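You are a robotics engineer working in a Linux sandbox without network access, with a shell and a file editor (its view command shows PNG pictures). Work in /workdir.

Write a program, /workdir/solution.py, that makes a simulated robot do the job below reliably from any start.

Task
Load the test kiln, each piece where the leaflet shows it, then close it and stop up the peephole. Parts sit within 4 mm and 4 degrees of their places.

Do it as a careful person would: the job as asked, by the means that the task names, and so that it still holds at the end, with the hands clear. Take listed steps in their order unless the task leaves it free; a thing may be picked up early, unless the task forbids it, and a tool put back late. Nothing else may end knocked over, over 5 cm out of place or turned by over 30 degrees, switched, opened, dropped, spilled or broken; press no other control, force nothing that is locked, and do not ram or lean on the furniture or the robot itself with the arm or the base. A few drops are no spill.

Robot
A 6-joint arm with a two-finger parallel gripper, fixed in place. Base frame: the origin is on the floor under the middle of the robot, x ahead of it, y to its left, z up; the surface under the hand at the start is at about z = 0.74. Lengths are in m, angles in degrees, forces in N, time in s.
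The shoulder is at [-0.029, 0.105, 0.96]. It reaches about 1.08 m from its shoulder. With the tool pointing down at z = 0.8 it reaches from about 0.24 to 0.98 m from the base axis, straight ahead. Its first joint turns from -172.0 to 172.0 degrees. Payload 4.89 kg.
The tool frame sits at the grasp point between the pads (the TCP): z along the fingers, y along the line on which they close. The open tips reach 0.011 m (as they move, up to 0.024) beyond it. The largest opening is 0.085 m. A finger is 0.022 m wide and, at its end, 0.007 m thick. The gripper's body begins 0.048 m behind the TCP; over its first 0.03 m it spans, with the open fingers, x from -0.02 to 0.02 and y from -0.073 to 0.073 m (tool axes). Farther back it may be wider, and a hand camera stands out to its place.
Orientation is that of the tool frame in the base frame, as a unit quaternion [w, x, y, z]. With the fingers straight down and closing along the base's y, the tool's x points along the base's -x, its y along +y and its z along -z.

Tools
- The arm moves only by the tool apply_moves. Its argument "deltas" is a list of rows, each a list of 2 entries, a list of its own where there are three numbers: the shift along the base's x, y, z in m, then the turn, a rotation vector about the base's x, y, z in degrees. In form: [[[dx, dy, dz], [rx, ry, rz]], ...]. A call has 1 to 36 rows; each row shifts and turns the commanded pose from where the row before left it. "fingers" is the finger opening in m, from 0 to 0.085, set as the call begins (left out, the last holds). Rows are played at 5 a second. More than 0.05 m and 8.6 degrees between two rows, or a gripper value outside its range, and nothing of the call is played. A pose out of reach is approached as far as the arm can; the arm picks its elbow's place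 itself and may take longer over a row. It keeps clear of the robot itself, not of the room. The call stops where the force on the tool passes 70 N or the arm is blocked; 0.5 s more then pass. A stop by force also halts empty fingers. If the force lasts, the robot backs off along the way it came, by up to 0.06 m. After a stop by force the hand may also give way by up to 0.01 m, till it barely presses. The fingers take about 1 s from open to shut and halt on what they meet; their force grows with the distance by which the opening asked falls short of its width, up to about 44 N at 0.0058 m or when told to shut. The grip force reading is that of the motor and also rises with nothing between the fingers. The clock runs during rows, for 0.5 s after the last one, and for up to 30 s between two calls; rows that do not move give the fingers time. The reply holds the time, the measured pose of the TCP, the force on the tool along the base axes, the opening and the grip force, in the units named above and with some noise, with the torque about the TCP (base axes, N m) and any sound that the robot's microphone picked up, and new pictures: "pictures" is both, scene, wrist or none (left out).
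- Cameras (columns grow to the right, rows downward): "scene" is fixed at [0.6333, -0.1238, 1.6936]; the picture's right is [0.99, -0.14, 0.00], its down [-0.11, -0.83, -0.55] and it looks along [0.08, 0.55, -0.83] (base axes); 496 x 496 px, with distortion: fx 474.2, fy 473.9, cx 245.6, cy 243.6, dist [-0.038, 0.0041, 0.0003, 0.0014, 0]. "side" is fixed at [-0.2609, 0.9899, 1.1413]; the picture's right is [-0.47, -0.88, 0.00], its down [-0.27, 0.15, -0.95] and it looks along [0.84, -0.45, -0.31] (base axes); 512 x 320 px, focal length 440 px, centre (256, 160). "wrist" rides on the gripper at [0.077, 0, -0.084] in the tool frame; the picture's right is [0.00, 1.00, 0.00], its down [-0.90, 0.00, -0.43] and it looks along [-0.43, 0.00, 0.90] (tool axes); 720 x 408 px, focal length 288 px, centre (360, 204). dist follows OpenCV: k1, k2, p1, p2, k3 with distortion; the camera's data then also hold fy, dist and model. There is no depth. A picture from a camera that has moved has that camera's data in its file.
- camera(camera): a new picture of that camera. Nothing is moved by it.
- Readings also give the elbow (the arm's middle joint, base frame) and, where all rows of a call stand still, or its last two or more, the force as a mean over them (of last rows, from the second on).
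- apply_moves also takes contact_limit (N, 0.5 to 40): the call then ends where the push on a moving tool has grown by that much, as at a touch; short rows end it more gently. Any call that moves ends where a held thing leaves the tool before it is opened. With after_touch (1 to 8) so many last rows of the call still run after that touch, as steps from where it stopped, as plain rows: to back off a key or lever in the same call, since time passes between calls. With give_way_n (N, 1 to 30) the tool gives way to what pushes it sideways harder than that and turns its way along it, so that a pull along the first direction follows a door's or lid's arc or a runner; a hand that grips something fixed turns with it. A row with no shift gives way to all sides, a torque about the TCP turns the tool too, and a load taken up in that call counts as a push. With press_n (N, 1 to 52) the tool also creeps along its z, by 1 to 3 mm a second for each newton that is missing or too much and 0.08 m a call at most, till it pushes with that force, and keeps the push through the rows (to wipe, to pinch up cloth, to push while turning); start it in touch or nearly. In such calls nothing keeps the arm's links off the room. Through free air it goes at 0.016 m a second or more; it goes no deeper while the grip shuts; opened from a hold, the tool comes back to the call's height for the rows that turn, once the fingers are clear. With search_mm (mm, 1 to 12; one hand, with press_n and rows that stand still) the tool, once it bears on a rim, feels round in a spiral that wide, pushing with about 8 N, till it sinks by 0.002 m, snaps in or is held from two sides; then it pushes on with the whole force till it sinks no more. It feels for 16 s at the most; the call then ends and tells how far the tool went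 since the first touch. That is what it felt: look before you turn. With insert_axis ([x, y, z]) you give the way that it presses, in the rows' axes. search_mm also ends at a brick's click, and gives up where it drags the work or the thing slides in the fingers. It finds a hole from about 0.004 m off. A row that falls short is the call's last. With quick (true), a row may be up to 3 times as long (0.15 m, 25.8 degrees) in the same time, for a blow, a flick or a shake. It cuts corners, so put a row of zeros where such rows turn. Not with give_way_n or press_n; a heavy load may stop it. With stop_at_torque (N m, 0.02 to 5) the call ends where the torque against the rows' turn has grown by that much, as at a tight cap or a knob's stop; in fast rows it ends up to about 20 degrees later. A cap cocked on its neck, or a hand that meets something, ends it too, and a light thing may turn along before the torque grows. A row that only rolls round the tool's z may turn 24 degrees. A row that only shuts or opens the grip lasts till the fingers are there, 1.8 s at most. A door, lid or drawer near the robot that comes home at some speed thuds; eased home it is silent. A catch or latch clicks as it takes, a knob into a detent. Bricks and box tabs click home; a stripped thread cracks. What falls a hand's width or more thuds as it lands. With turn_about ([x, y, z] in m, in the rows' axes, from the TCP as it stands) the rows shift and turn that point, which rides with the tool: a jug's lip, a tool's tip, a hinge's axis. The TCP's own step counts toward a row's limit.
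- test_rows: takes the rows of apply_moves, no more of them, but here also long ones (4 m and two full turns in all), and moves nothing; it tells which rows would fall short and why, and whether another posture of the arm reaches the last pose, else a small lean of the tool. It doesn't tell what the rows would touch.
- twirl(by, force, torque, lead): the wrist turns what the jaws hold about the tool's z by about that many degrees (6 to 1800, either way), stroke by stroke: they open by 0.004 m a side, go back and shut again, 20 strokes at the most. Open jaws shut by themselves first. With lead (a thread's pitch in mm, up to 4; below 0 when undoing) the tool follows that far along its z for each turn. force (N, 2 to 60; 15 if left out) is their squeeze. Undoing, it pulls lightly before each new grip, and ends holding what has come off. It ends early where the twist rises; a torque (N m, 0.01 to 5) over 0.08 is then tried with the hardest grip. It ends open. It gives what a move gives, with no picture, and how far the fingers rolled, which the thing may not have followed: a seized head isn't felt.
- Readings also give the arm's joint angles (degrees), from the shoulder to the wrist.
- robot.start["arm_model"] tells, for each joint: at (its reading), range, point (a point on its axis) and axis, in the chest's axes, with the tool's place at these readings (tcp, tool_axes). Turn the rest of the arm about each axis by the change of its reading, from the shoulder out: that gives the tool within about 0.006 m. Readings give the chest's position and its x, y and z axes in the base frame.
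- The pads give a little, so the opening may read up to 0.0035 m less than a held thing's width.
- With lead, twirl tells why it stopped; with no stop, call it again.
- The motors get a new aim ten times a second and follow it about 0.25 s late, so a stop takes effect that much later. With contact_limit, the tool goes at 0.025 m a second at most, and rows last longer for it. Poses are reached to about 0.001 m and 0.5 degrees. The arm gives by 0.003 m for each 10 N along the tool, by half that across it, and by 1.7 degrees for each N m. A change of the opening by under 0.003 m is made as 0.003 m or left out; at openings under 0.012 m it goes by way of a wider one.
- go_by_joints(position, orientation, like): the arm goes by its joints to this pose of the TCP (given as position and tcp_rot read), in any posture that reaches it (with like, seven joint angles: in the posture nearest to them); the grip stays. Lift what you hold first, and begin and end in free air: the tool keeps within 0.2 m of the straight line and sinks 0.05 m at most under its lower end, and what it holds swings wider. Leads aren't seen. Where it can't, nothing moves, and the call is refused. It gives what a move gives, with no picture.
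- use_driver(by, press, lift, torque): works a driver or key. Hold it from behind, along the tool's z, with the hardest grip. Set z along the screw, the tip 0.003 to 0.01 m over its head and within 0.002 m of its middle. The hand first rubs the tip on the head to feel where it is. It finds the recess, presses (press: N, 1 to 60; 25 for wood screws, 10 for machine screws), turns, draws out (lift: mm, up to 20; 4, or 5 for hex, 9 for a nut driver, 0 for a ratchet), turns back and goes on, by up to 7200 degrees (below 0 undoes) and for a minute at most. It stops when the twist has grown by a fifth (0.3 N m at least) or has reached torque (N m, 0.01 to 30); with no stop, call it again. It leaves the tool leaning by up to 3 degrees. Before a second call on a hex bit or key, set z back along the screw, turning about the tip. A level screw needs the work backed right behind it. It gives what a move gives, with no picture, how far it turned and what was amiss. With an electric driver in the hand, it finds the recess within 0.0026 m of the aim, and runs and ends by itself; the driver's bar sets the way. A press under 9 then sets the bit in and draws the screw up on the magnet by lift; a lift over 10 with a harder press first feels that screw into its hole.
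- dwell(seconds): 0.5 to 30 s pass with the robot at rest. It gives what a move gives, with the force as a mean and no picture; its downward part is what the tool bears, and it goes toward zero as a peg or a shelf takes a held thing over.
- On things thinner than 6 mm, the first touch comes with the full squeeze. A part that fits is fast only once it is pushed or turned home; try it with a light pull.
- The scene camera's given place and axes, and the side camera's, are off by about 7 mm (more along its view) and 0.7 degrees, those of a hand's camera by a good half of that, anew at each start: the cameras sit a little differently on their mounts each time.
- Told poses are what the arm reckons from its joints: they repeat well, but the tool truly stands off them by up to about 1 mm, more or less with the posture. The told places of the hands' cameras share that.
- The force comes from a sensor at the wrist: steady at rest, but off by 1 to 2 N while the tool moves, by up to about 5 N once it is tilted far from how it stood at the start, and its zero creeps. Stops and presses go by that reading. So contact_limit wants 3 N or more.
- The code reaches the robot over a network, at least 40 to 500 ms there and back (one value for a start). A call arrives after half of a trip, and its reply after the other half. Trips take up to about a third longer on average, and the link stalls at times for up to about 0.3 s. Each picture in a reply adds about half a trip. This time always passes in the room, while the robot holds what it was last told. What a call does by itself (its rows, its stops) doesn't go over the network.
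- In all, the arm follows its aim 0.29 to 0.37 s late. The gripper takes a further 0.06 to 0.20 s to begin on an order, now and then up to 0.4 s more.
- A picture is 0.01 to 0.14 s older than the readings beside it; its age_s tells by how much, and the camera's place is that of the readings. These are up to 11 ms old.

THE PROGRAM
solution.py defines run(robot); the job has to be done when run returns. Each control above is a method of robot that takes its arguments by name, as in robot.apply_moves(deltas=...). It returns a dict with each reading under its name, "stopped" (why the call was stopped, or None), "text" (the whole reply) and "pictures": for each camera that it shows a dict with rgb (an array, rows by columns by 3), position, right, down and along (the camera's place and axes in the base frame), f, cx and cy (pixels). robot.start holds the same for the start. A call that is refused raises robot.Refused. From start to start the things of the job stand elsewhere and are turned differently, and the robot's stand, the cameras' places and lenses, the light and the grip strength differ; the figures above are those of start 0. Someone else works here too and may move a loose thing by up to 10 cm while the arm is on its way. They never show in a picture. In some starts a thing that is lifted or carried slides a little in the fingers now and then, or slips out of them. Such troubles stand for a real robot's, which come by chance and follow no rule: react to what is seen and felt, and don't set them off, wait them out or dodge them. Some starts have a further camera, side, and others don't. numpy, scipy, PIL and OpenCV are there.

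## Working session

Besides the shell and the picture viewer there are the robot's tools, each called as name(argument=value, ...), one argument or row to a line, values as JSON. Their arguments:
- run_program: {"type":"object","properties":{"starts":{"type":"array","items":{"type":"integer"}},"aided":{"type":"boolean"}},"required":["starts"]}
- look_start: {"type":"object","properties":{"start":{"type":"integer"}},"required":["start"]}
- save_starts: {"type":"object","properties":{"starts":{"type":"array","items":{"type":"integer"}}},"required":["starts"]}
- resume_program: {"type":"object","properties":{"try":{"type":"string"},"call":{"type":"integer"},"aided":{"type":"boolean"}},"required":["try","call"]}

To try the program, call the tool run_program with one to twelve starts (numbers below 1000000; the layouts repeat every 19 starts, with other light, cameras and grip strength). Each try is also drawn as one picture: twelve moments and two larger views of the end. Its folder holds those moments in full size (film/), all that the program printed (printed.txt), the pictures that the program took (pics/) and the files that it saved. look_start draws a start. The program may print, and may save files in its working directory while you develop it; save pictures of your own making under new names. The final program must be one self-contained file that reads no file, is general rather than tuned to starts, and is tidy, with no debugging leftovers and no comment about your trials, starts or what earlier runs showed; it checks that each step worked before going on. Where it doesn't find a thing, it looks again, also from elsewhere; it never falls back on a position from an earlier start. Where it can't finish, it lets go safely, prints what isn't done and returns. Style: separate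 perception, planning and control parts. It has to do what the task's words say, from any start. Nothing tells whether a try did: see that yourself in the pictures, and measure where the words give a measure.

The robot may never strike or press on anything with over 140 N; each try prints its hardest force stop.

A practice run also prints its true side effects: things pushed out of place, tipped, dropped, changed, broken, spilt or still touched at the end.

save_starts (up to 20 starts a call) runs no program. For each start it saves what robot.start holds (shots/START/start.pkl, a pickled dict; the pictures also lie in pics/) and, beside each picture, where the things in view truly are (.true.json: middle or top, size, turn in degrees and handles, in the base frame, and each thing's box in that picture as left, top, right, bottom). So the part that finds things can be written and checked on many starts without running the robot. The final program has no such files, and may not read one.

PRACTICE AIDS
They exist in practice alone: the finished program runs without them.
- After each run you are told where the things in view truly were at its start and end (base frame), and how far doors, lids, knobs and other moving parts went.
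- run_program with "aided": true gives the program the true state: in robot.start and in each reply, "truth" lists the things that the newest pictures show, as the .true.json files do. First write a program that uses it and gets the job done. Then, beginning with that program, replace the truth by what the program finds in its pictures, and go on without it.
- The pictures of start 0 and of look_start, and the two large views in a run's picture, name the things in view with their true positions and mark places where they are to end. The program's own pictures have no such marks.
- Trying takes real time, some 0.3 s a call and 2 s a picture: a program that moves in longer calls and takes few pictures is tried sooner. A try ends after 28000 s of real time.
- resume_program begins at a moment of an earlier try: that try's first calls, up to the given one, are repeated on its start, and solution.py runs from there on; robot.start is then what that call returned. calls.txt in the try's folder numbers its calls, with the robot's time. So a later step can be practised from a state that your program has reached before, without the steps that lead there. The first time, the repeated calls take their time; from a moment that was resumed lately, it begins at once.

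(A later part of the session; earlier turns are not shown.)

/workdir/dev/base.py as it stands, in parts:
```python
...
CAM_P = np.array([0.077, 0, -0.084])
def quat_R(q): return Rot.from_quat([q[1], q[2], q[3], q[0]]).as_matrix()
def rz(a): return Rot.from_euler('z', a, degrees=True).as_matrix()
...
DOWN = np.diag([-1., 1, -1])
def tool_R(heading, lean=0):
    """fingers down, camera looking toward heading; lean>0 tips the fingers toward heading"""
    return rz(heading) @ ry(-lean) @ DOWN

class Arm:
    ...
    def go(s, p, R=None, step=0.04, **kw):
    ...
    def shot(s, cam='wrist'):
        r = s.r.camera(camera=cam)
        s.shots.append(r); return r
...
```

View /workdir/view/a.png

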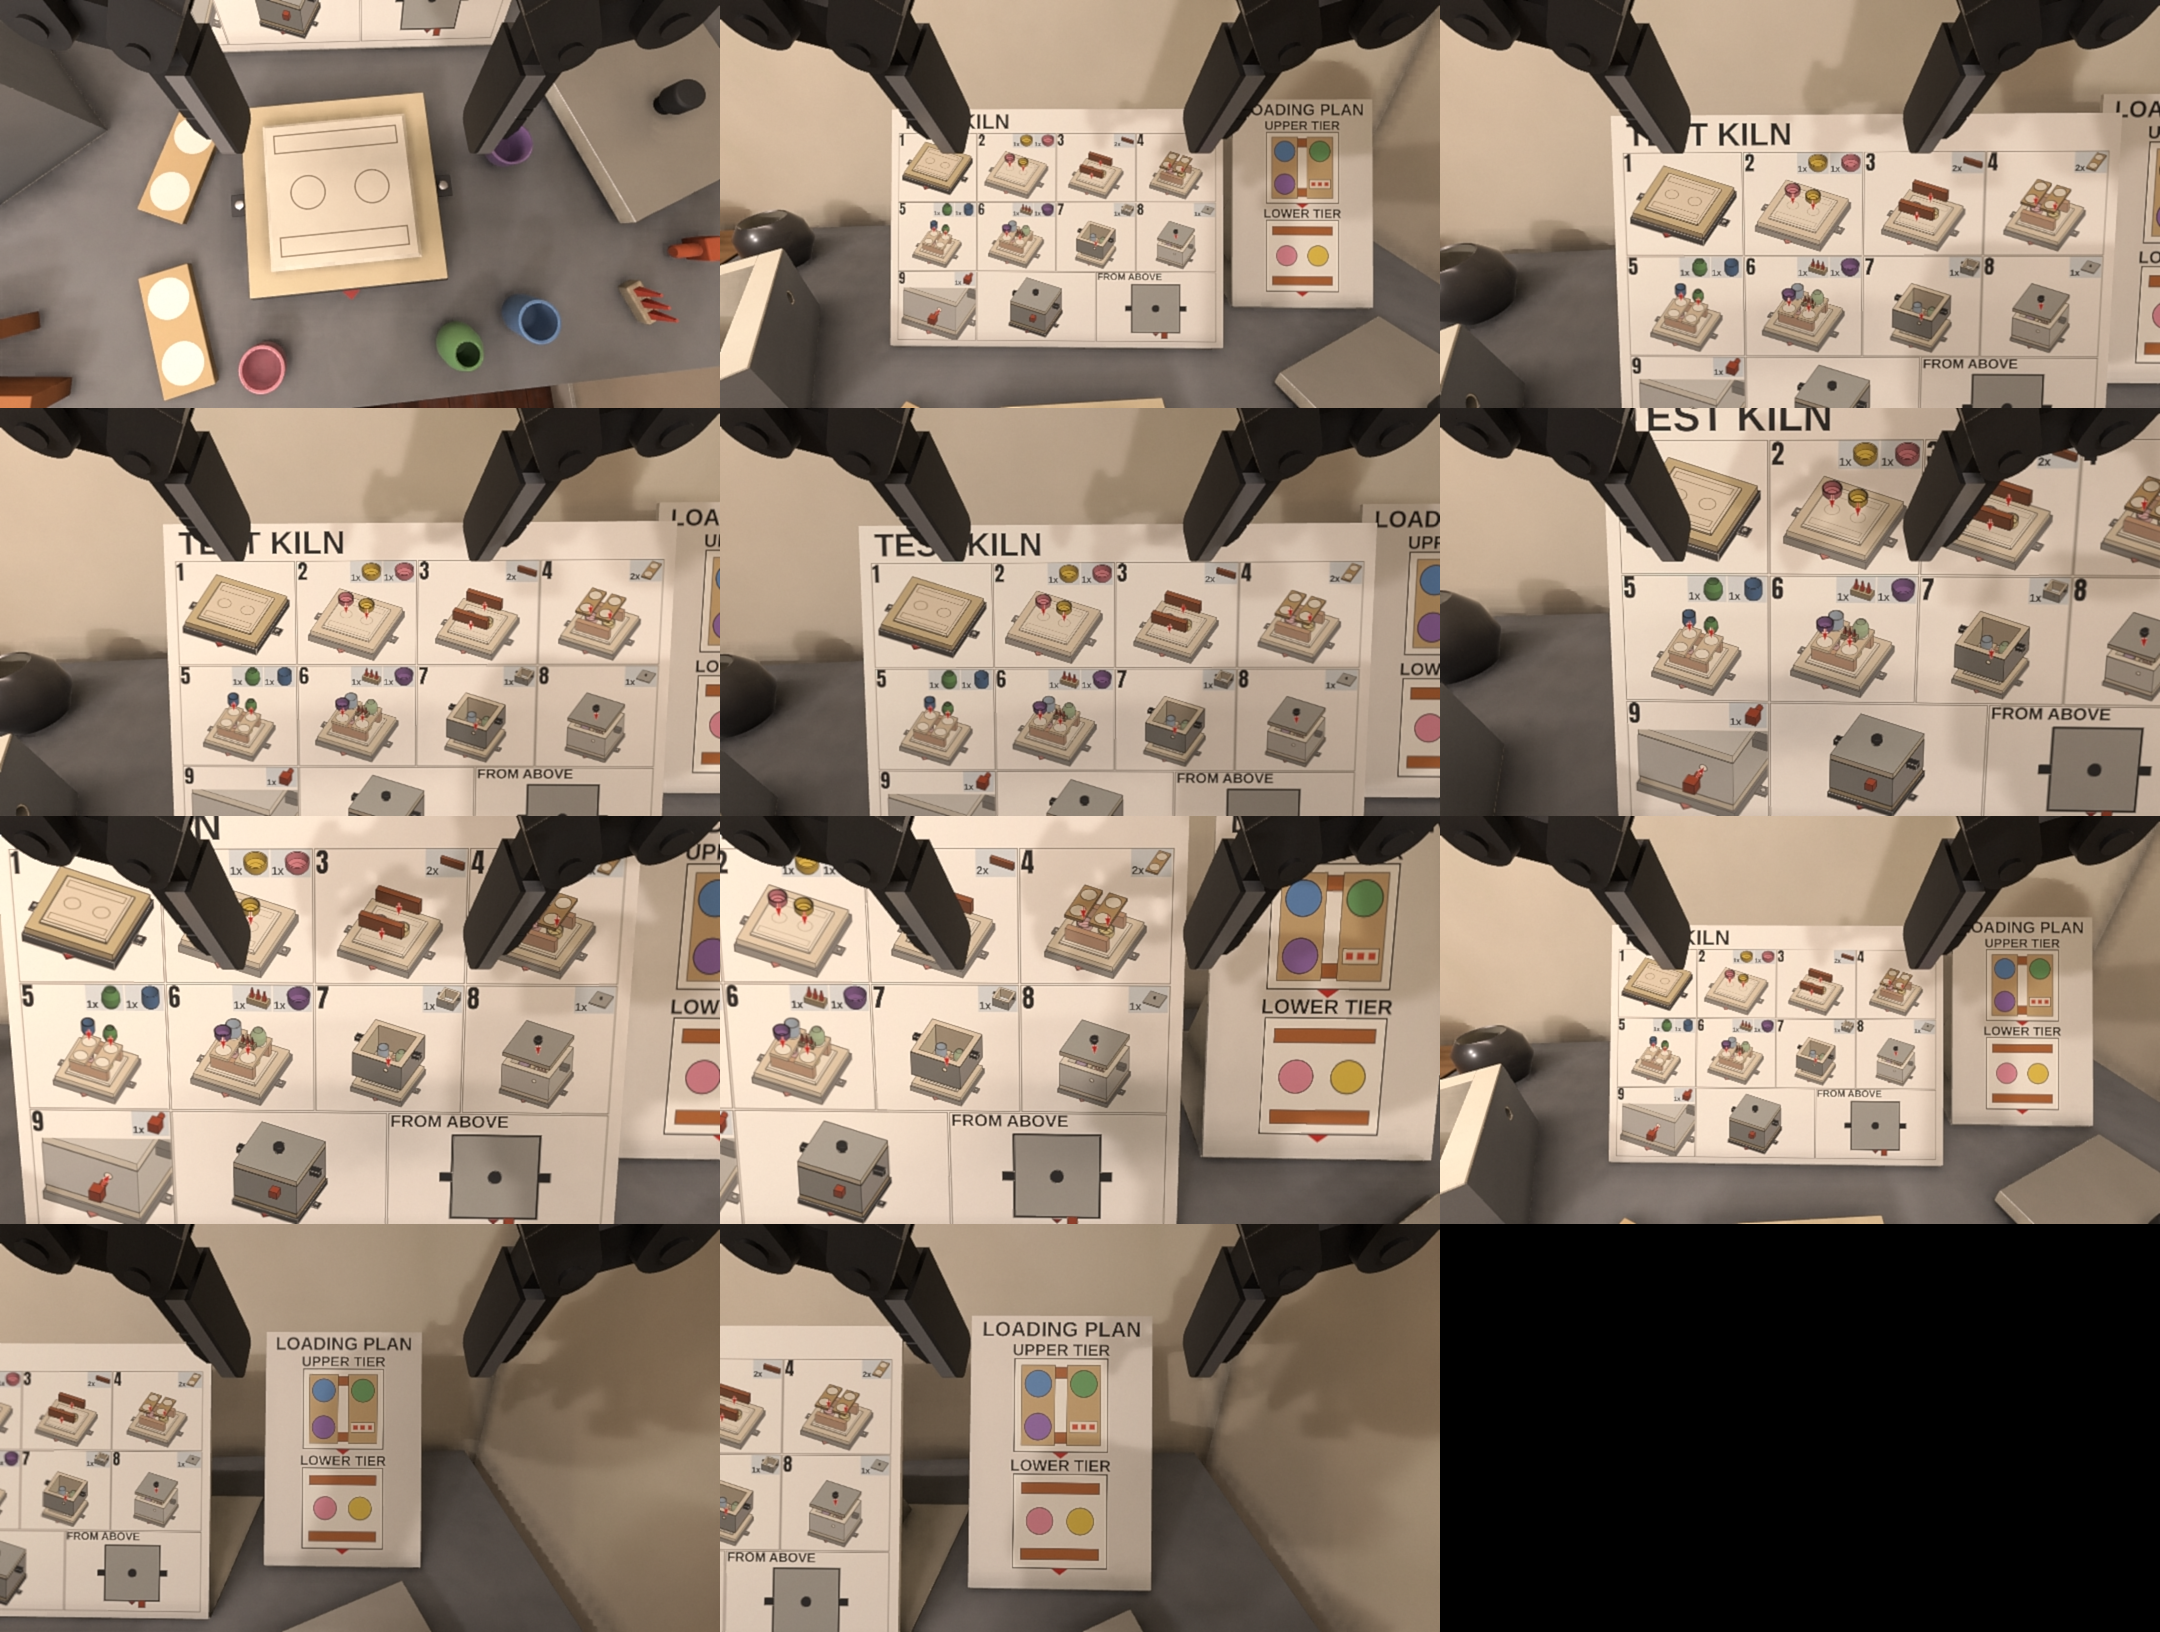

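```bash
cd /workdir && cat >> dev/base.py <<'EOF'

def ik(p, R, A=np.array([0.06, 0, 0.96]), L1=0.425, L2=0.392, D4=0.134, D5=0.1, D6=0.242):
    z = R[:, 2]; c = np.asarray(p) - D6 * z - A
    rho = np.hypot(c[0], c[1])
    if rho < D4 + .05: return None
    q1 = np.arctan2(c[1], c[0]) - np.arcsin(D4 / rho)
    e = np.array([np.cos(q1), np.sin(q1), 0]); n = np.array([-e[1], e[0], 0])
    w = np.cross(z, n); w /= np.linalg.norm(w)
    w1 = c - D5 * w; r, h = w1 @ e, w1[2]; d = np.hypot(r, h)
    if d > L1 + L2: return None
    q4 = np.arccos((d * d - L1 * L1 - L2 * L2) / (2 * L1 * L2))
    q2 = np.arctan2(r, h) - np.arctan2(L2 * np.sin(q4), L1 + L2 * np.cos(q4))
    pitch = np.arctan2(-w[2], w @ e)
    q6 = np.arccos(z @ n)
    q7 = np.arctan2(np.cross(-w, R[:, 0]) @ z, -w @ R[:, 0])
    return np.degrees([q1, q2, 0, q4, q2 + q4 - pitch, q6, q7]), L1 + L2 - d
EOF
python3 - <<'EOF'
import sys; sys.path.insert(0,'dev')
from base import *
print(ik([0.4091, 0.4708, 1.0595],DOWN))
print(ik([0.6505, 0.5431, 0.9598],quat_R([-0.15, -0.332, 0.929, -0.059])))
for i in range(19):
    s=pickle.load(open(f'shots/{i}/start.pkl','rb'))
    print(i,np.round(ik(s['position'],quat_R(s['tcp_rot']))[0]-s['joint angles'],1), s['arm_model']['point'][0])
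EOF
cat > dev/ex2.py <<'EOF'
def pose_for(target, R, dist, up=0.0):
    along = R @ np.array([-0.43, 0, 0.903]); down = R @ np.array([-0.903, 0, -0.43])
    return np.array(target) - (along - up * down) * dist - R @ CAM_P
def best_look(a, target, heading, leans, dist, up=0.2, tag=''):
    for lean in leans:
        R = tool_R(heading, lean); p = pose_for(target, R, dist, up)
        q = ik(p, R)
        if q is not None and q[1] > .003 and abs(q[0][6]) < 170:
            a.go(p, R); r = a.shot(); r['tag'] = tag; r['pose'] = (a.last['position'], a.last['tcp_rot']); return r
    print('no look', tag, heading)
def run(robot):
    a = Arm(robot)
    T = {}
    def note(r):
        for t in r.get('truth', []) if not isinstance(r.get('truth'), dict) else r['truth']['things']:
            T[t['name']] = t
    note(robot.start)
    a.go([0.45, 0.4, 1.0], tool_R(45, 40)); note(a.shot())
    print({k: (v['centre'], v['yaw'], v['size'], v['tilt']) for k, v in T.items()})
    pl = T['kiln loading plan']; h = pl['yaw'] + 90
    u = rz(h)[:, 0]; v = rz(h)[:, 1]; upv = u * .5 + [0, 0, .866]
    best_look(a, pl['centre'], h, [40, 45, 50, 55, 60], .30, 0.1, 'plan')
    best_look(a, pl['centre'] + upv * .04, h, [40, 45, 50, 55, 60], .16, 0.2, 'plan')
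    best_look(a, pl['centre'] - upv * .07, h, [35, 40, 45, 50, 55, 60], .16, 0.2, 'plan')
    best_look(a, pl['centre'], h, [40, 45, 50, 55, 60], .30, 0.1, 'plan')
    lf = T['test kiln leaflet']
    best_look(a, lf['centre'], h, [40, 45, 50, 55, 60], .30, 0.1, 'leaf')
    for dv, du in ((-.1, -.09), (.1, -.09), (.1, -.01), (0.1, .07), (-.1, .07)):
        best_look(a, lf['centre'] + upv * du + v * dv, h, [35, 40, 45, 50, 55, 60], .155, 0.2, 'leaf')
    pickle.dump(a.shots, open('ex.pkl', 'wb'))
EOF
cat dev/base.py dev/ex2.py > solution.py
```

```text
(array([ 40.22670118,  11.64414451,   0.        ,  89.3493619 ,
       100.99350641,  90.        ,  40.22670118]), np.float64(0.2355598366249333))
(array([33.71107599, 70.42571915,  0.        ,  1.99165045, 54.00391156,
       92.35750417, -5.23784338]), np.float64(0.00012319495787538326))
0 [ 0.   0.   0.  -0.1 -0.   0.   0. ] [0.06, 0.0, 0.0]
1 [-0.   0.   0.   0.   0.1  0.  -0. ] [0.06, 0.0, 0.0]
2 [-0.  -0.   0.  -0.   0.1  0.  -0. ] [0.06, 0.0, 0.0]
3 [-0. -0.  0. -0. -0.  0. -0.] [0.06, 0.0, 0.0]
4 [ 0.  -0.1  0.   0.   0.1  0.   0. ] [0.06, 0.0, 0.0]
5 [ 0.   0.   0.   0.  -0.1  0.   0. ] [0.06, 0.0, 0.0]
6 [-0.  -0.   0.   0.1  0.1  0.  -0. ] [0.06, 0.0, 0.0]
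7 [ 0.1 -0.   0.  -0.  -0.   0.  -0. ] [0.06, 0.0, 0.0]
8 [ 0.   0.   0.   0.  -0.  -0.1  0. ] [0.06, 0.0, 0.0]
9 [-0.1  0.   0.  -0.  -0.1 -0.   0. ] [0.06, 0.0, 0.0]
10 [-0.   0.   0.  -0.   0.1  0.1 -0. ] [0.06, 0.0, 0.0]
11 [ 0. -0.  0. -0. -0.  0.  0.] [0.06, 0.0, 0.0]
12 [ 0.   0.1  0.  -0.   0.1  0.   0. ] [0.06, 0.0, 0.0]
13 [-0. -0.  0.  0.  0.  0. -0.] [0.06, 0.0, 0.0]
14 [ 0. -0.  0. -0. -0.  0.  0.] [0.06, 0.0, 0.0]
15 [-0. -0.  0. -0.  0.  0. -0.] [0.06, 0.0, 0.0]
16 [-0.  0.  0. -0.  0.  0. -0.] [0.06, 0.0, 0.0]
17 [ 0. -0.  0. -0. -0.  0.  0.] [0.06, 0.0, 0.0]
18 [ 0.   0.   0.  -0.  -0.  -0.  -0.1] [0.06, 0.0, 0.0]
```

run_program(
  starts=[7],
  aided=true,
)

```text
start 7: the program crashed; ended at 3 s after 2 calls; force stops 0; side effects: none; picture: runs/003_start7/film.png
truly, at the start (base frame, m): kiln prop middle [0.119, 0.641, 0.759], turned -42.0 degrees; kiln shelf middle [0.2, 0.689, 0.744], turned 59.0 degrees; kiln prop middle [0.092, 0.822, 0.759], turned -13.0 degrees; kiln shelf middle [0.306, 0.614, 0.744], turned -57.0 degrees; pink unfired dish middle [0.5, 0.274, 0.751], turned -69.0 degrees; yellow unfired dish middle [0.372, 0.391, 0.751], turned 7.0 degrees; blue unfired cup middle [0.633, 0.17, 0.759], turned 170.0 degrees; green unfired vase middle [0.667, 0.539, 0.761], turned 152.0 degrees; purple unfired bowl middle [0.3, 0.464, 0.754], turned -114.0 degrees; witness cone pack middle [0.66, 0.094, 0.758], turned 13.0 degrees; kiln wall section middle [0.309, 0.904, 0.795], turned 145.0 degrees; kiln lid middle [0.733, 0.346, 0.766], turned -60.0 degrees; peephole bung middle [0.85, 0.209, 0.752], turned -83.0 degrees
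truly, at the end (base frame, m): kiln prop middle [0.119, 0.641, 0.759], turned -42.0 degrees; kiln shelf middle [0.2, 0.689, 0.744], turned 59.0 degrees; kiln prop middle [0.092, 0.822, 0.759], turned -13.0 degrees; kiln shelf middle [0.306, 0.614, 0.744], turned -57.0 degrees; pink unfired dish middle [0.5, 0.274, 0.751], turned -69.0 degrees; yellow unfired dish middle [0.372, 0.391, 0.751], turned 7.0 degrees; blue unfired cup middle [0.633, 0.17, 0.759], turned 170.0 degrees; green unfired vase middle [0.667, 0.539, 0.761], turned 152.0 degrees; purple unfired bowl middle [0.3, 0.464, 0.754], turned -114.0 degrees; witness cone pack middle [0.66, 0.094, 0.758], turned 13.0 degrees; kiln wall section middle [0.309, 0.904, 0.795], turned 145.0 degrees; kiln lid middle [0.733, 0.346, 0.766], turned -60.0 degrees; peephole bung middle [0.85, 0.209, 0.752], turned -83.0 degrees; test kiln leaflet middle [0.691, 0.743, 0.873], turned -39.0 degrees
{'kiln prop': ([0.092, 0.822, 0.759], -13.0, [0.12, 0.018, 0.038], 0), 'kiln shelf': ([0.306, 0.614, 0.744], -57.0, [0.052, 0.124, 0.009], 0), 'pink unfired dish': ([0.5, 0.274, 0.751], -69.0, [0.044, 0.044, 0.022], 0), 'yellow unfired dish': ([0.372, 0.391, 0.751], 7.0, [0.044, 0.044, 0.022], 0), 'blue unfired cup': ([0.633, 0.17, 0.759], 170.0, [0.04, 0.04, 0.038], 0), 'green unfired vase': ([0.667, 0.539, 0.761], 152.0, [0.042, 0.042, 0.042], 0), 'purple unfired bowl': ([0.3, 0.464, 0.754], -114.0, [0.046, 0.046, 0.028], 0), 'witness cone pack': ([0.66, 0.094, 0.758], 13.0, [0.042, 0.018, 0.036], 0), 'kiln wall section': ([0.309, 0.904, 0.795], 145.0, [0.25, 0.19, 0.11], 0), 'kiln lid': ([0.733, 0.346, 0.766], -60.0, [0.19, 0.19, 0.052], 0), 'peephole bung': ([0.85, 0.209, 0.752], -83.0, [0.024, 0.05, 0.024], 0), 'test kiln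 leaflet': ([0.691, 0.743, 0.873], -39.0, [0.42, 0.193, 0.265], 0)}
Traceback (most recent call last):
  File "solution.py", line 76, in run
    pl = T['kiln loading plan']; h = pl['yaw'] + 90
         ~^^^^^^^^^^^^^^^^^^^^^
KeyError: 'kiln loading plan'
```

```bash
cd /workdir && python3 - <<'EOF'
s=open('dev/ex2.py').read()
s=s.replace("    print({k: (v['centre'], v['yaw'], v['size'], v['tilt']) for k, v in T.items()})\n","    a.go([0.62, 0.3, 1.0], tool_R(35, 40)); note(a.shot()); print(T['kiln loading plan'])\n")
s=s.replace("upv = u * .5 + [0, 0, .866]","upv = u * .47 + [0, 0, .883]")
open('dev/ex2.py','w').write(s)
EOF
cat dev/base.py dev/ex2.py > solution.py
```

```text
(no output)
```

run_program(
  starts=[7],
  aided=true,
)

```text
start 7: the program ran to its end; ended at 25 s after 24 calls; force stops 0; side effects: none; picture: runs/004_start7/film.png
truly, at the start (base frame, m): kiln prop middle [0.119, 0.641, 0.759], turned -42.0 degrees; kiln shelf middle [0.2, 0.689, 0.744], turned 59.0 degrees; kiln prop middle [0.092, 0.822, 0.759], turned -13.0 degrees; kiln shelf middle [0.306, 0.614, 0.744], turned -57.0 degrees; pink unfired dish middle [0.5, 0.274, 0.751], turned -69.0 degrees; yellow unfired dish middle [0.372, 0.391, 0.751], turned 7.0 degrees; blue unfired cup middle [0.633, 0.17, 0.759], turned 170.0 degrees; green unfired vase middle [0.667, 0.539, 0.761], turned 152.0 degrees; purple unfired bowl middle [0.3, 0.464, 0.754], turned -114.0 degrees; witness cone pack middle [0.66, 0.094, 0.758], turned 13.0 degrees; kiln wall section middle [0.309, 0.904, 0.795], turned 145.0 degrees; kiln lid middle [0.733, 0.346, 0.766], turned -60.0 degrees; peephole bung middle [0.85, 0.209, 0.752], turned -83.0 degrees
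truly, at the end (base frame, m): kiln prop middle [0.119, 0.641, 0.759], turned -42.0 degrees; kiln shelf middle [0.2, 0.689, 0.744], turned 59.0 degrees; kiln prop middle [0.092, 0.822, 0.759], turned -13.0 degrees; kiln shelf middle [0.306, 0.614, 0.744], turned -57.0 degrees; pink unfired dish middle [0.5, 0.274, 0.751], turned -69.0 degrees; yellow unfired dish middle [0.372, 0.391, 0.751], turned 7.0 degrees; blue unfired cup middle [0.633, 0.17, 0.759], turned 170.0 degrees; green unfired vase middle [0.667, 0.539, 0.761], turned 152.0 degrees; purple unfired bowl middle [0.3, 0.464, 0.754], turned -114.0 degrees; witness cone pack middle [0.66, 0.094, 0.758], turned 13.0 degrees; kiln wall section middle [0.309, 0.904, 0.795], turned 145.0 degrees; kiln lid middle [0.733, 0.346, 0.766], turned -60.0 degrees; peephole bung middle [0.85, 0.209, 0.752], turned -83.0 degrees; test kiln leaflet middle [0.691, 0.743, 0.873], turned -39.0 degrees; kiln loading plan middle [0.967, 0.467, 0.873], turned -41.0 degrees
{'name': 'kiln loading plan', 'centre': [0.967, 0.467, 0.873], 'size': [0.2, 0.193, 0.265], 'yaw': -41.0, 'tilt': 0, 'foot_top_z': [0.74, 1.005]}
```

```bash
cd /workdir && python3 - <<'EOF'
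import pickle, numpy as np, cv2
S=pickle.load(open('/workdir/runs/004_start7/ex.pkl','rb'))
ims=[s['pictures']['wrist']['rgb'][::-1,::-1] for s in S]
print(len(ims))
sel=[ims[i] for i in (2,3,4,7,8,9)]
cv2.imwrite('view/a.png',np.vstack([np.hstack(sel[j:j+2]) for j in range(0,6,2)])[...,::-1])
EOF
```

```text
12
```

View /workdir/view/a.png

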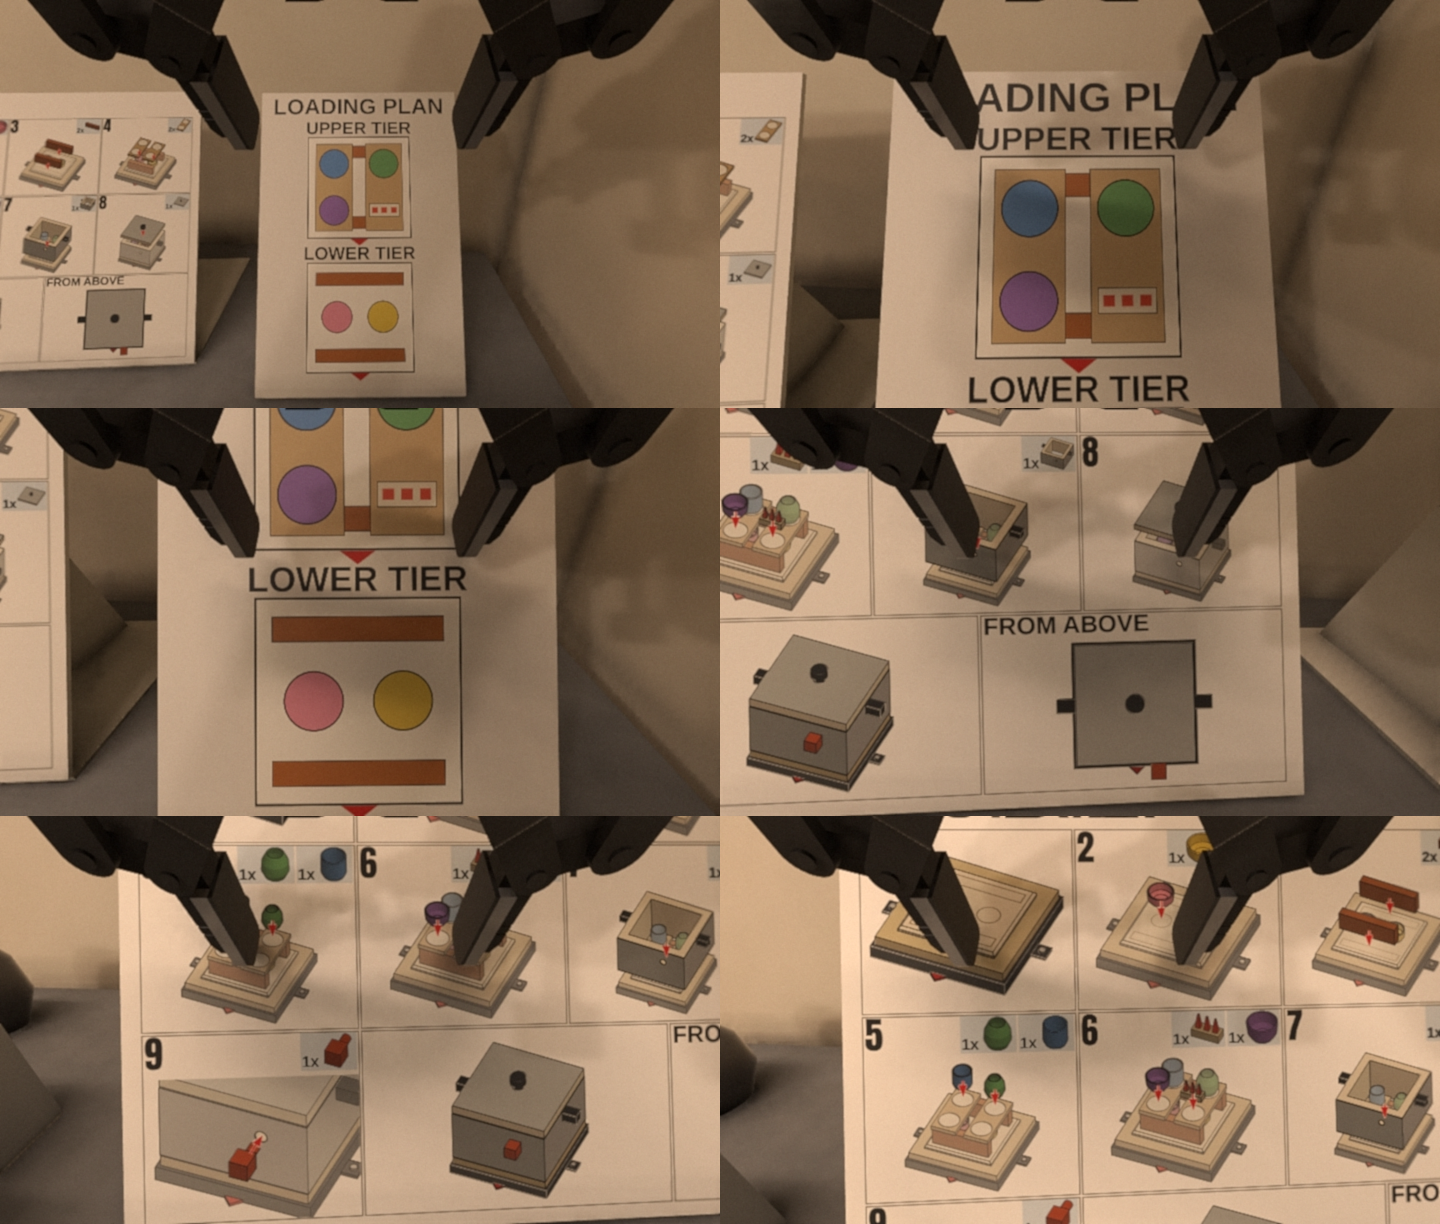

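```bash
cd /workdir && python3 - <<'EOF'
import pickle, numpy as np, cv2
from scipy.ndimage import map_coordinates, gaussian_filter
S=pickle.load(open('/workdir/runs/004_start7/ex.pkl','rb'))
def refine(g,c):
    c=np.array(c,float); lines=[]
    for i in range(4):
        a,b=c[i],c[(i+1)%4]; d=(b-a)/np.linalg.norm(b-a); n=np.array([-d[1],d[0]]); pts=[]
        for t in list(np.linspace(.08,.35,15))+list(np.linspace(.65,.92,15)):
            s=np.arange(-4,4,.1); P=a+(b-a)*t+s[:,None]*n
            v=map_coordinates(g,[P[:,1],P[:,0]],order=3); pts.append(P[v.argmin()])
        pts=np.array(pts); m=pts.mean(0); nn=np.linalg.svd(pts-m)[2][1]; lines.append([*nn,-nn@m])
    out=[np.cross(lines[i-1],lines[i]) for i in range(4)]
    return np.array([o[:2]/o[2] for o in out],np.float32)
outs=[]
for i,c in ((3,[(261,156),(454,156),(461,356),(256,357)]),(4,[(254,190),(460,190),(462,395),(256,397)])):
    im=S[i]['pictures']['wrist']['rgb'][::-1,::-1].copy()
    c=refine(im.mean(2),c)
    H=cv2.getPerspectiveTransform(c,np.float32([[50,50],[650,50],[650,650],[50,650]]))
    w=cv2.warpPerspective(im,H,(700,700),flags=cv2.INTER_CUBIC).astype(float); outs.append(w)
    g=gaussian_filter(w,(1,1,0))
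    def edges(line,name):
        d=np.abs(np.gradient(line.mean(1))); 
        from scipy.signal import find_peaks
        pk=find_peaks(d,height=1.0)[0]; print(name,pk-350)
    if i==3:
        edges(g[350-10:350+10].mean(0),'shelf x'); edges(g[:,100:108].mean(1),'shelf y'); edges(g[:,345:355].mean(1),'prop y')
        edges(g[208:216].mean(0),'back pots x');edges(g[484:492].mean(0),'front x'); edges(g[:,200:208].mean(1),'left y'); edges(g[:,490:498].mean(1),'right y')
    else:
        edges(g[130:150].mean(0),'prop x'); edges(g[:,345:355].mean(1),'prop y'); edges(g[346:354].mean(0),'dish x'); edges(g[:,215:225].mean(1),'dish y')
EOF
cat > dev/ex3.py <<'EOF'
def pose_for(target, R, dist, up=0.0):
    along = R @ np.array([-0.43, 0, 0.903]); down = R @ np.array([-0.903, 0, -0.43])
    return np.array(target) - (along - up * down) * dist - R @ CAM_P
def best_look(a, target, heading, leans, dist, up=0.2, tag='', zmin=0.80):
    for lean in leans:
        R = tool_R(heading, lean); p = pose_for(target, R, dist, up)
        q = ik(p, R)
        if q is not None and q[1] > .003 and abs(q[0][6]) < 170 and p[2] > zmin:
            if np.linalg.norm(p - a.p) > 0.12 and min(p[2], a.p[2]) < .9:
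                a.go(a.p + [0, 0, max(0, .9 - a.p[2])]); a.go([p[0], p[1], max(p[2], .9)], R)
            a.go(p, R); a.r.dwell(seconds=.5); r = a.shot(); r['tag'] = tag; r['pose'] = (a.last['position'], a.last['tcp_rot']); return r
    print('no look', tag, heading)
def run(robot):
    a = Arm(robot)
    T = robot.start['truth']
    T = T['things'] if isinstance(T, dict) else T
    B = np.array(BASE)
    def head(c): return np.degrees(np.arctan2(c[1], c[0] - .06))
    h = head(B)
    for dh, lean, d in ((0, -20, .25), (0, 10, .25), (0, 35, .25), (60, 0, .25), (-60, 0, .25), (-110, -20, .25), (110, -20, .25), (0, -20, .17)):
        best_look(a, B, h + dh, [lean, lean + 10, lean + 20], d, 0.2, 'base', .86)
    T = sorted(T, key=lambda t: head(t['centre']))
    for t in T:
        c = np.array(t['centre']); h = head(c); n = t['name']
        if 'leaflet' in n or 'plan' in n: continue
        big = 'wall' in n or 'lid' in n
        d = .30 if big else .17
        for dh, lean, dd in ((0, -20, d + .02), (0, 10, d), (0, 40, d), (-50, 20, d), (50, 20, d)):
            if not big and dh and not ('cone' in n or 'bung' in n): continue
            best_look(a, c, h + dh, [lean, lean + 10, lean + 20, lean + 30], dd, 0.25, n, .9 if 'wall' in n else .81)
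    pickle.dump((a.shots, T), open('ex.pkl', 'wb'))
EOF
python3 - <<'EOF'
import pickle, numpy as np
s=pickle.load(open('/workdir/shots/14/start.pkl','rb'))
c=s['pictures']['scene']
def ray(u,v): return c['along']+c['right']*(u-c['cx'])/c['f']+c['down']*(v-c['cy'])/c['f']
def hit(u,v,z): 
    r=ray(u,v); return c['position']+r*(z-c['position'][2])/r[2]
print(hit(1250-992,223,.77))
EOF
```

```text
shelf x [-303 -297 -289 -257 -251  -43  -36  -30   36   42  251  257  264  289
  297  303]
shelf y [-342 -336 -303 -296 -261 -254  256  261  297  303]
prop y [-348 -303 -297 -247 -240 -172 -164 -156  116  172  179  247  254  289
  297  303  308  342]
back pots x [-303 -297 -289 -257 -251 -235 -228  -64  -58  -43  -36   37   43   59
   65  230  236  251  257  288  297  303]
front x [-303 -297 -289 -264 -257 -251 -242 -235 -229  -64  -58  -50  -43  -37
  -30   36   42   56   62   75  108  130  162  177  185  218  231  238
  251  257  297  303]
left y [-347 -321 -303 -297 -268 -261 -254 -227 -221  -55  -49   50   56  221
  227  255  261  297  303]
right y [-321 -311 -304 -297 -262 -255 -228 -221  -56  -50   98  104  123  155
  173  179  255  261  297  303]
prop x [-303 -297 -289 -253 -247  251  297  303]
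prop y [-347 -322 -312 -303 -296 -288 -247 -179 -172  -25  165  173  179  248
  290  297  303  309  329  334]
dish x [-311 -303 -297 -289 -227 -219 -213  -49  -42   42   48   54  212  218
  290  297  303]
dish y [-340 -330 -303 -297 -255 -248 -242 -179 -172  -88  -82   83   89   96
  172  179  242  248  255  297  303  328  332]
[0.54440299 0.4352696  0.77      ]
```

```bash
cd /workdir && (cat dev/base.py; echo "BASE=[0.544,0.435,0.77]"; cat dev/ex3.py) > solution.py
```

```text
(no output)
```

run_program(
  starts=[14],
  aided=true,
)

```text
start 14: the program ran to its end; ended at 254 s after 182 calls; force stops 0; side effects: none; picture: runs/005_start14/film.png
truly, at the start (base frame, m): kiln prop middle [0.214, 0.639, 0.759], turned -47.0 degrees; kiln shelf middle [0.271, 0.543, 0.744], turned -42.0 degrees; kiln prop middle [0.078, 0.72, 0.759], turned 33.0 degrees; kiln shelf middle [0.392, 0.556, 0.744], turned -40.0 degrees; pink unfired dish middle [0.496, 0.259, 0.751], turned 152.0 degrees; yellow unfired dish middle [0.745, 0.053, 0.751], turned -155.0 degrees; blue unfired cup middle [0.875, 0.022, 0.759], turned -141.0 degrees; green unfired vase middle [0.751, 0.386, 0.761], turned -108.0 degrees; purple unfired bowl middle [0.642, 0.274, 0.754], turned 26.0 degrees; witness cone pack middle [0.689, 0.543, 0.758], turned 118.0 degrees; kiln wall section middle [0.333, 0.822, 0.795], turned -22.0 degrees; kiln lid middle [0.821, 0.245, 0.766], turned -46.0 degrees; peephole bung middle [0.653, 0.142, 0.752], turned 127.0 degrees
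truly, at the end (base frame, m): kiln prop middle [0.214, 0.639, 0.759], turned -47.0 degrees; kiln shelf middle [0.271, 0.543, 0.744], turned -42.0 degrees; kiln prop middle [0.078, 0.72, 0.759], turned 33.0 degrees; kiln shelf middle [0.392, 0.556, 0.744], turned -40.0 degrees; pink unfired dish middle [0.496, 0.259, 0.751], turned 152.0 degrees; yellow unfired dish middle [0.745, 0.053, 0.751], turned -155.0 degrees; blue unfired cup middle [0.875, 0.022, 0.759], turned -141.0 degrees; green unfired vase middle [0.751, 0.386, 0.761], turned -108.0 degrees; purple unfired bowl middle [0.642, 0.274, 0.754], turned 26.0 degrees; witness cone pack middle [0.689, 0.543, 0.758], turned 118.0 degrees; kiln wall section middle [0.333, 0.822, 0.795], turned -22.0 degrees; kiln lid middle [0.821, 0.245, 0.766], turned -46.0 degrees; peephole bung middle [0.653, 0.142, 0.752], turned 127.0 degrees; teal guide arm middle [-0.137, 1.025, 0.747], turned 50.0 degrees
  go [0.483 0.468 0.918] err [ 0.0378 -0.0449 -0.0003] None
no look base 41.94794640521031
```

```bash
cd /workdir && python3 - <<'EOF'
import pickle, numpy as np, cv2
S,T=pickle.load(open('/workdir/runs/005_start14/ex.pkl','rb'))
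for i,s in enumerate(S): print(i,s['tag'][:12],end='; ')
def crop(s,c,half,size):
    p=s['pictures']['wrist']; d=np.array(c)-p['position']; z=d@p['along']
    u=p['cx']+p['f']*(d@p['right'])/z; v=p['cy']+p['f']*(d@p['down'])/z; r=half*p['f']/z
    k=size/2/r
    M=np.array([[-k,0,size/2+k*u],[0,-k,size/2+k*v]])
    return cv2.warpAffine(p['rgb'],M,(size,size),flags=cv2.INTER_CUBIC)
ims=[];big=[]
for s in S:
    if s['tag']=='base': big.append(crop(s,[0.544,0.435,0.77],.15,400)); continue
    c=[t for t in T if t['name']==s['tag']][0]['centre']
    if 'wall' in s['tag'] or 'lid' in s['tag']: big.append(crop(s,c,.17,400))
    elif 'prop' not in s['tag'] and 'shelf' not in s['tag']: ims.append(crop(s,c,.036,260))
def grid(ims,n):
    ims=list(ims)
    while len(ims)%n: ims.append(ims[0]*0)
    return np.vstack([np.hstack(ims[j:j+n]) for j in range(0,len(ims),n)])[...,::-1]
cv2.imwrite('view/a.png',grid(ims,7)); cv2.imwrite('view/b.png',grid([big[i] for i in (0,1,2,4,6,7,8,9,12,13,14,15)],4))
EOF
```

```text
0 base; 1 base; 2 base; 3 base; 4 base; 5 base; 6 base; 7 blue unfired; 8 blue unfired; 9 blue unfired; 10 yellow unfir; 11 yellow unfir; 12 yellow unfir; 13 peephole bun; 14 peephole bun; 15 peephole bun; 16 peephole bun; 17 peephole bun; 18 kiln lid; 19 kiln lid; 20 kiln lid; 21 kiln lid; 22 kiln lid; 23 purple unfir; 24 purple unfir; 25 purple unfir; 26 green unfire; 27 green unfire; 28 green unfire; 29 pink unfired; 30 pink unfired; 31 pink unfired; 32 witness cone; 33 witness cone; 34 witness cone; 35 witness cone; 36 witness cone; 37 kiln shelf; 38 kiln shelf; 39 kiln shelf; 40 kiln shelf; 41 kiln shelf; 42 kiln shelf; 43 kiln wall se; 44 kiln wall se; 45 kiln wall se; 46 kiln wall se; 47 kiln wall se; 48 kiln prop; 49 kiln prop; 50 kiln prop; 51 kiln prop; 52 kiln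 prop; 53 kiln prop; 
```

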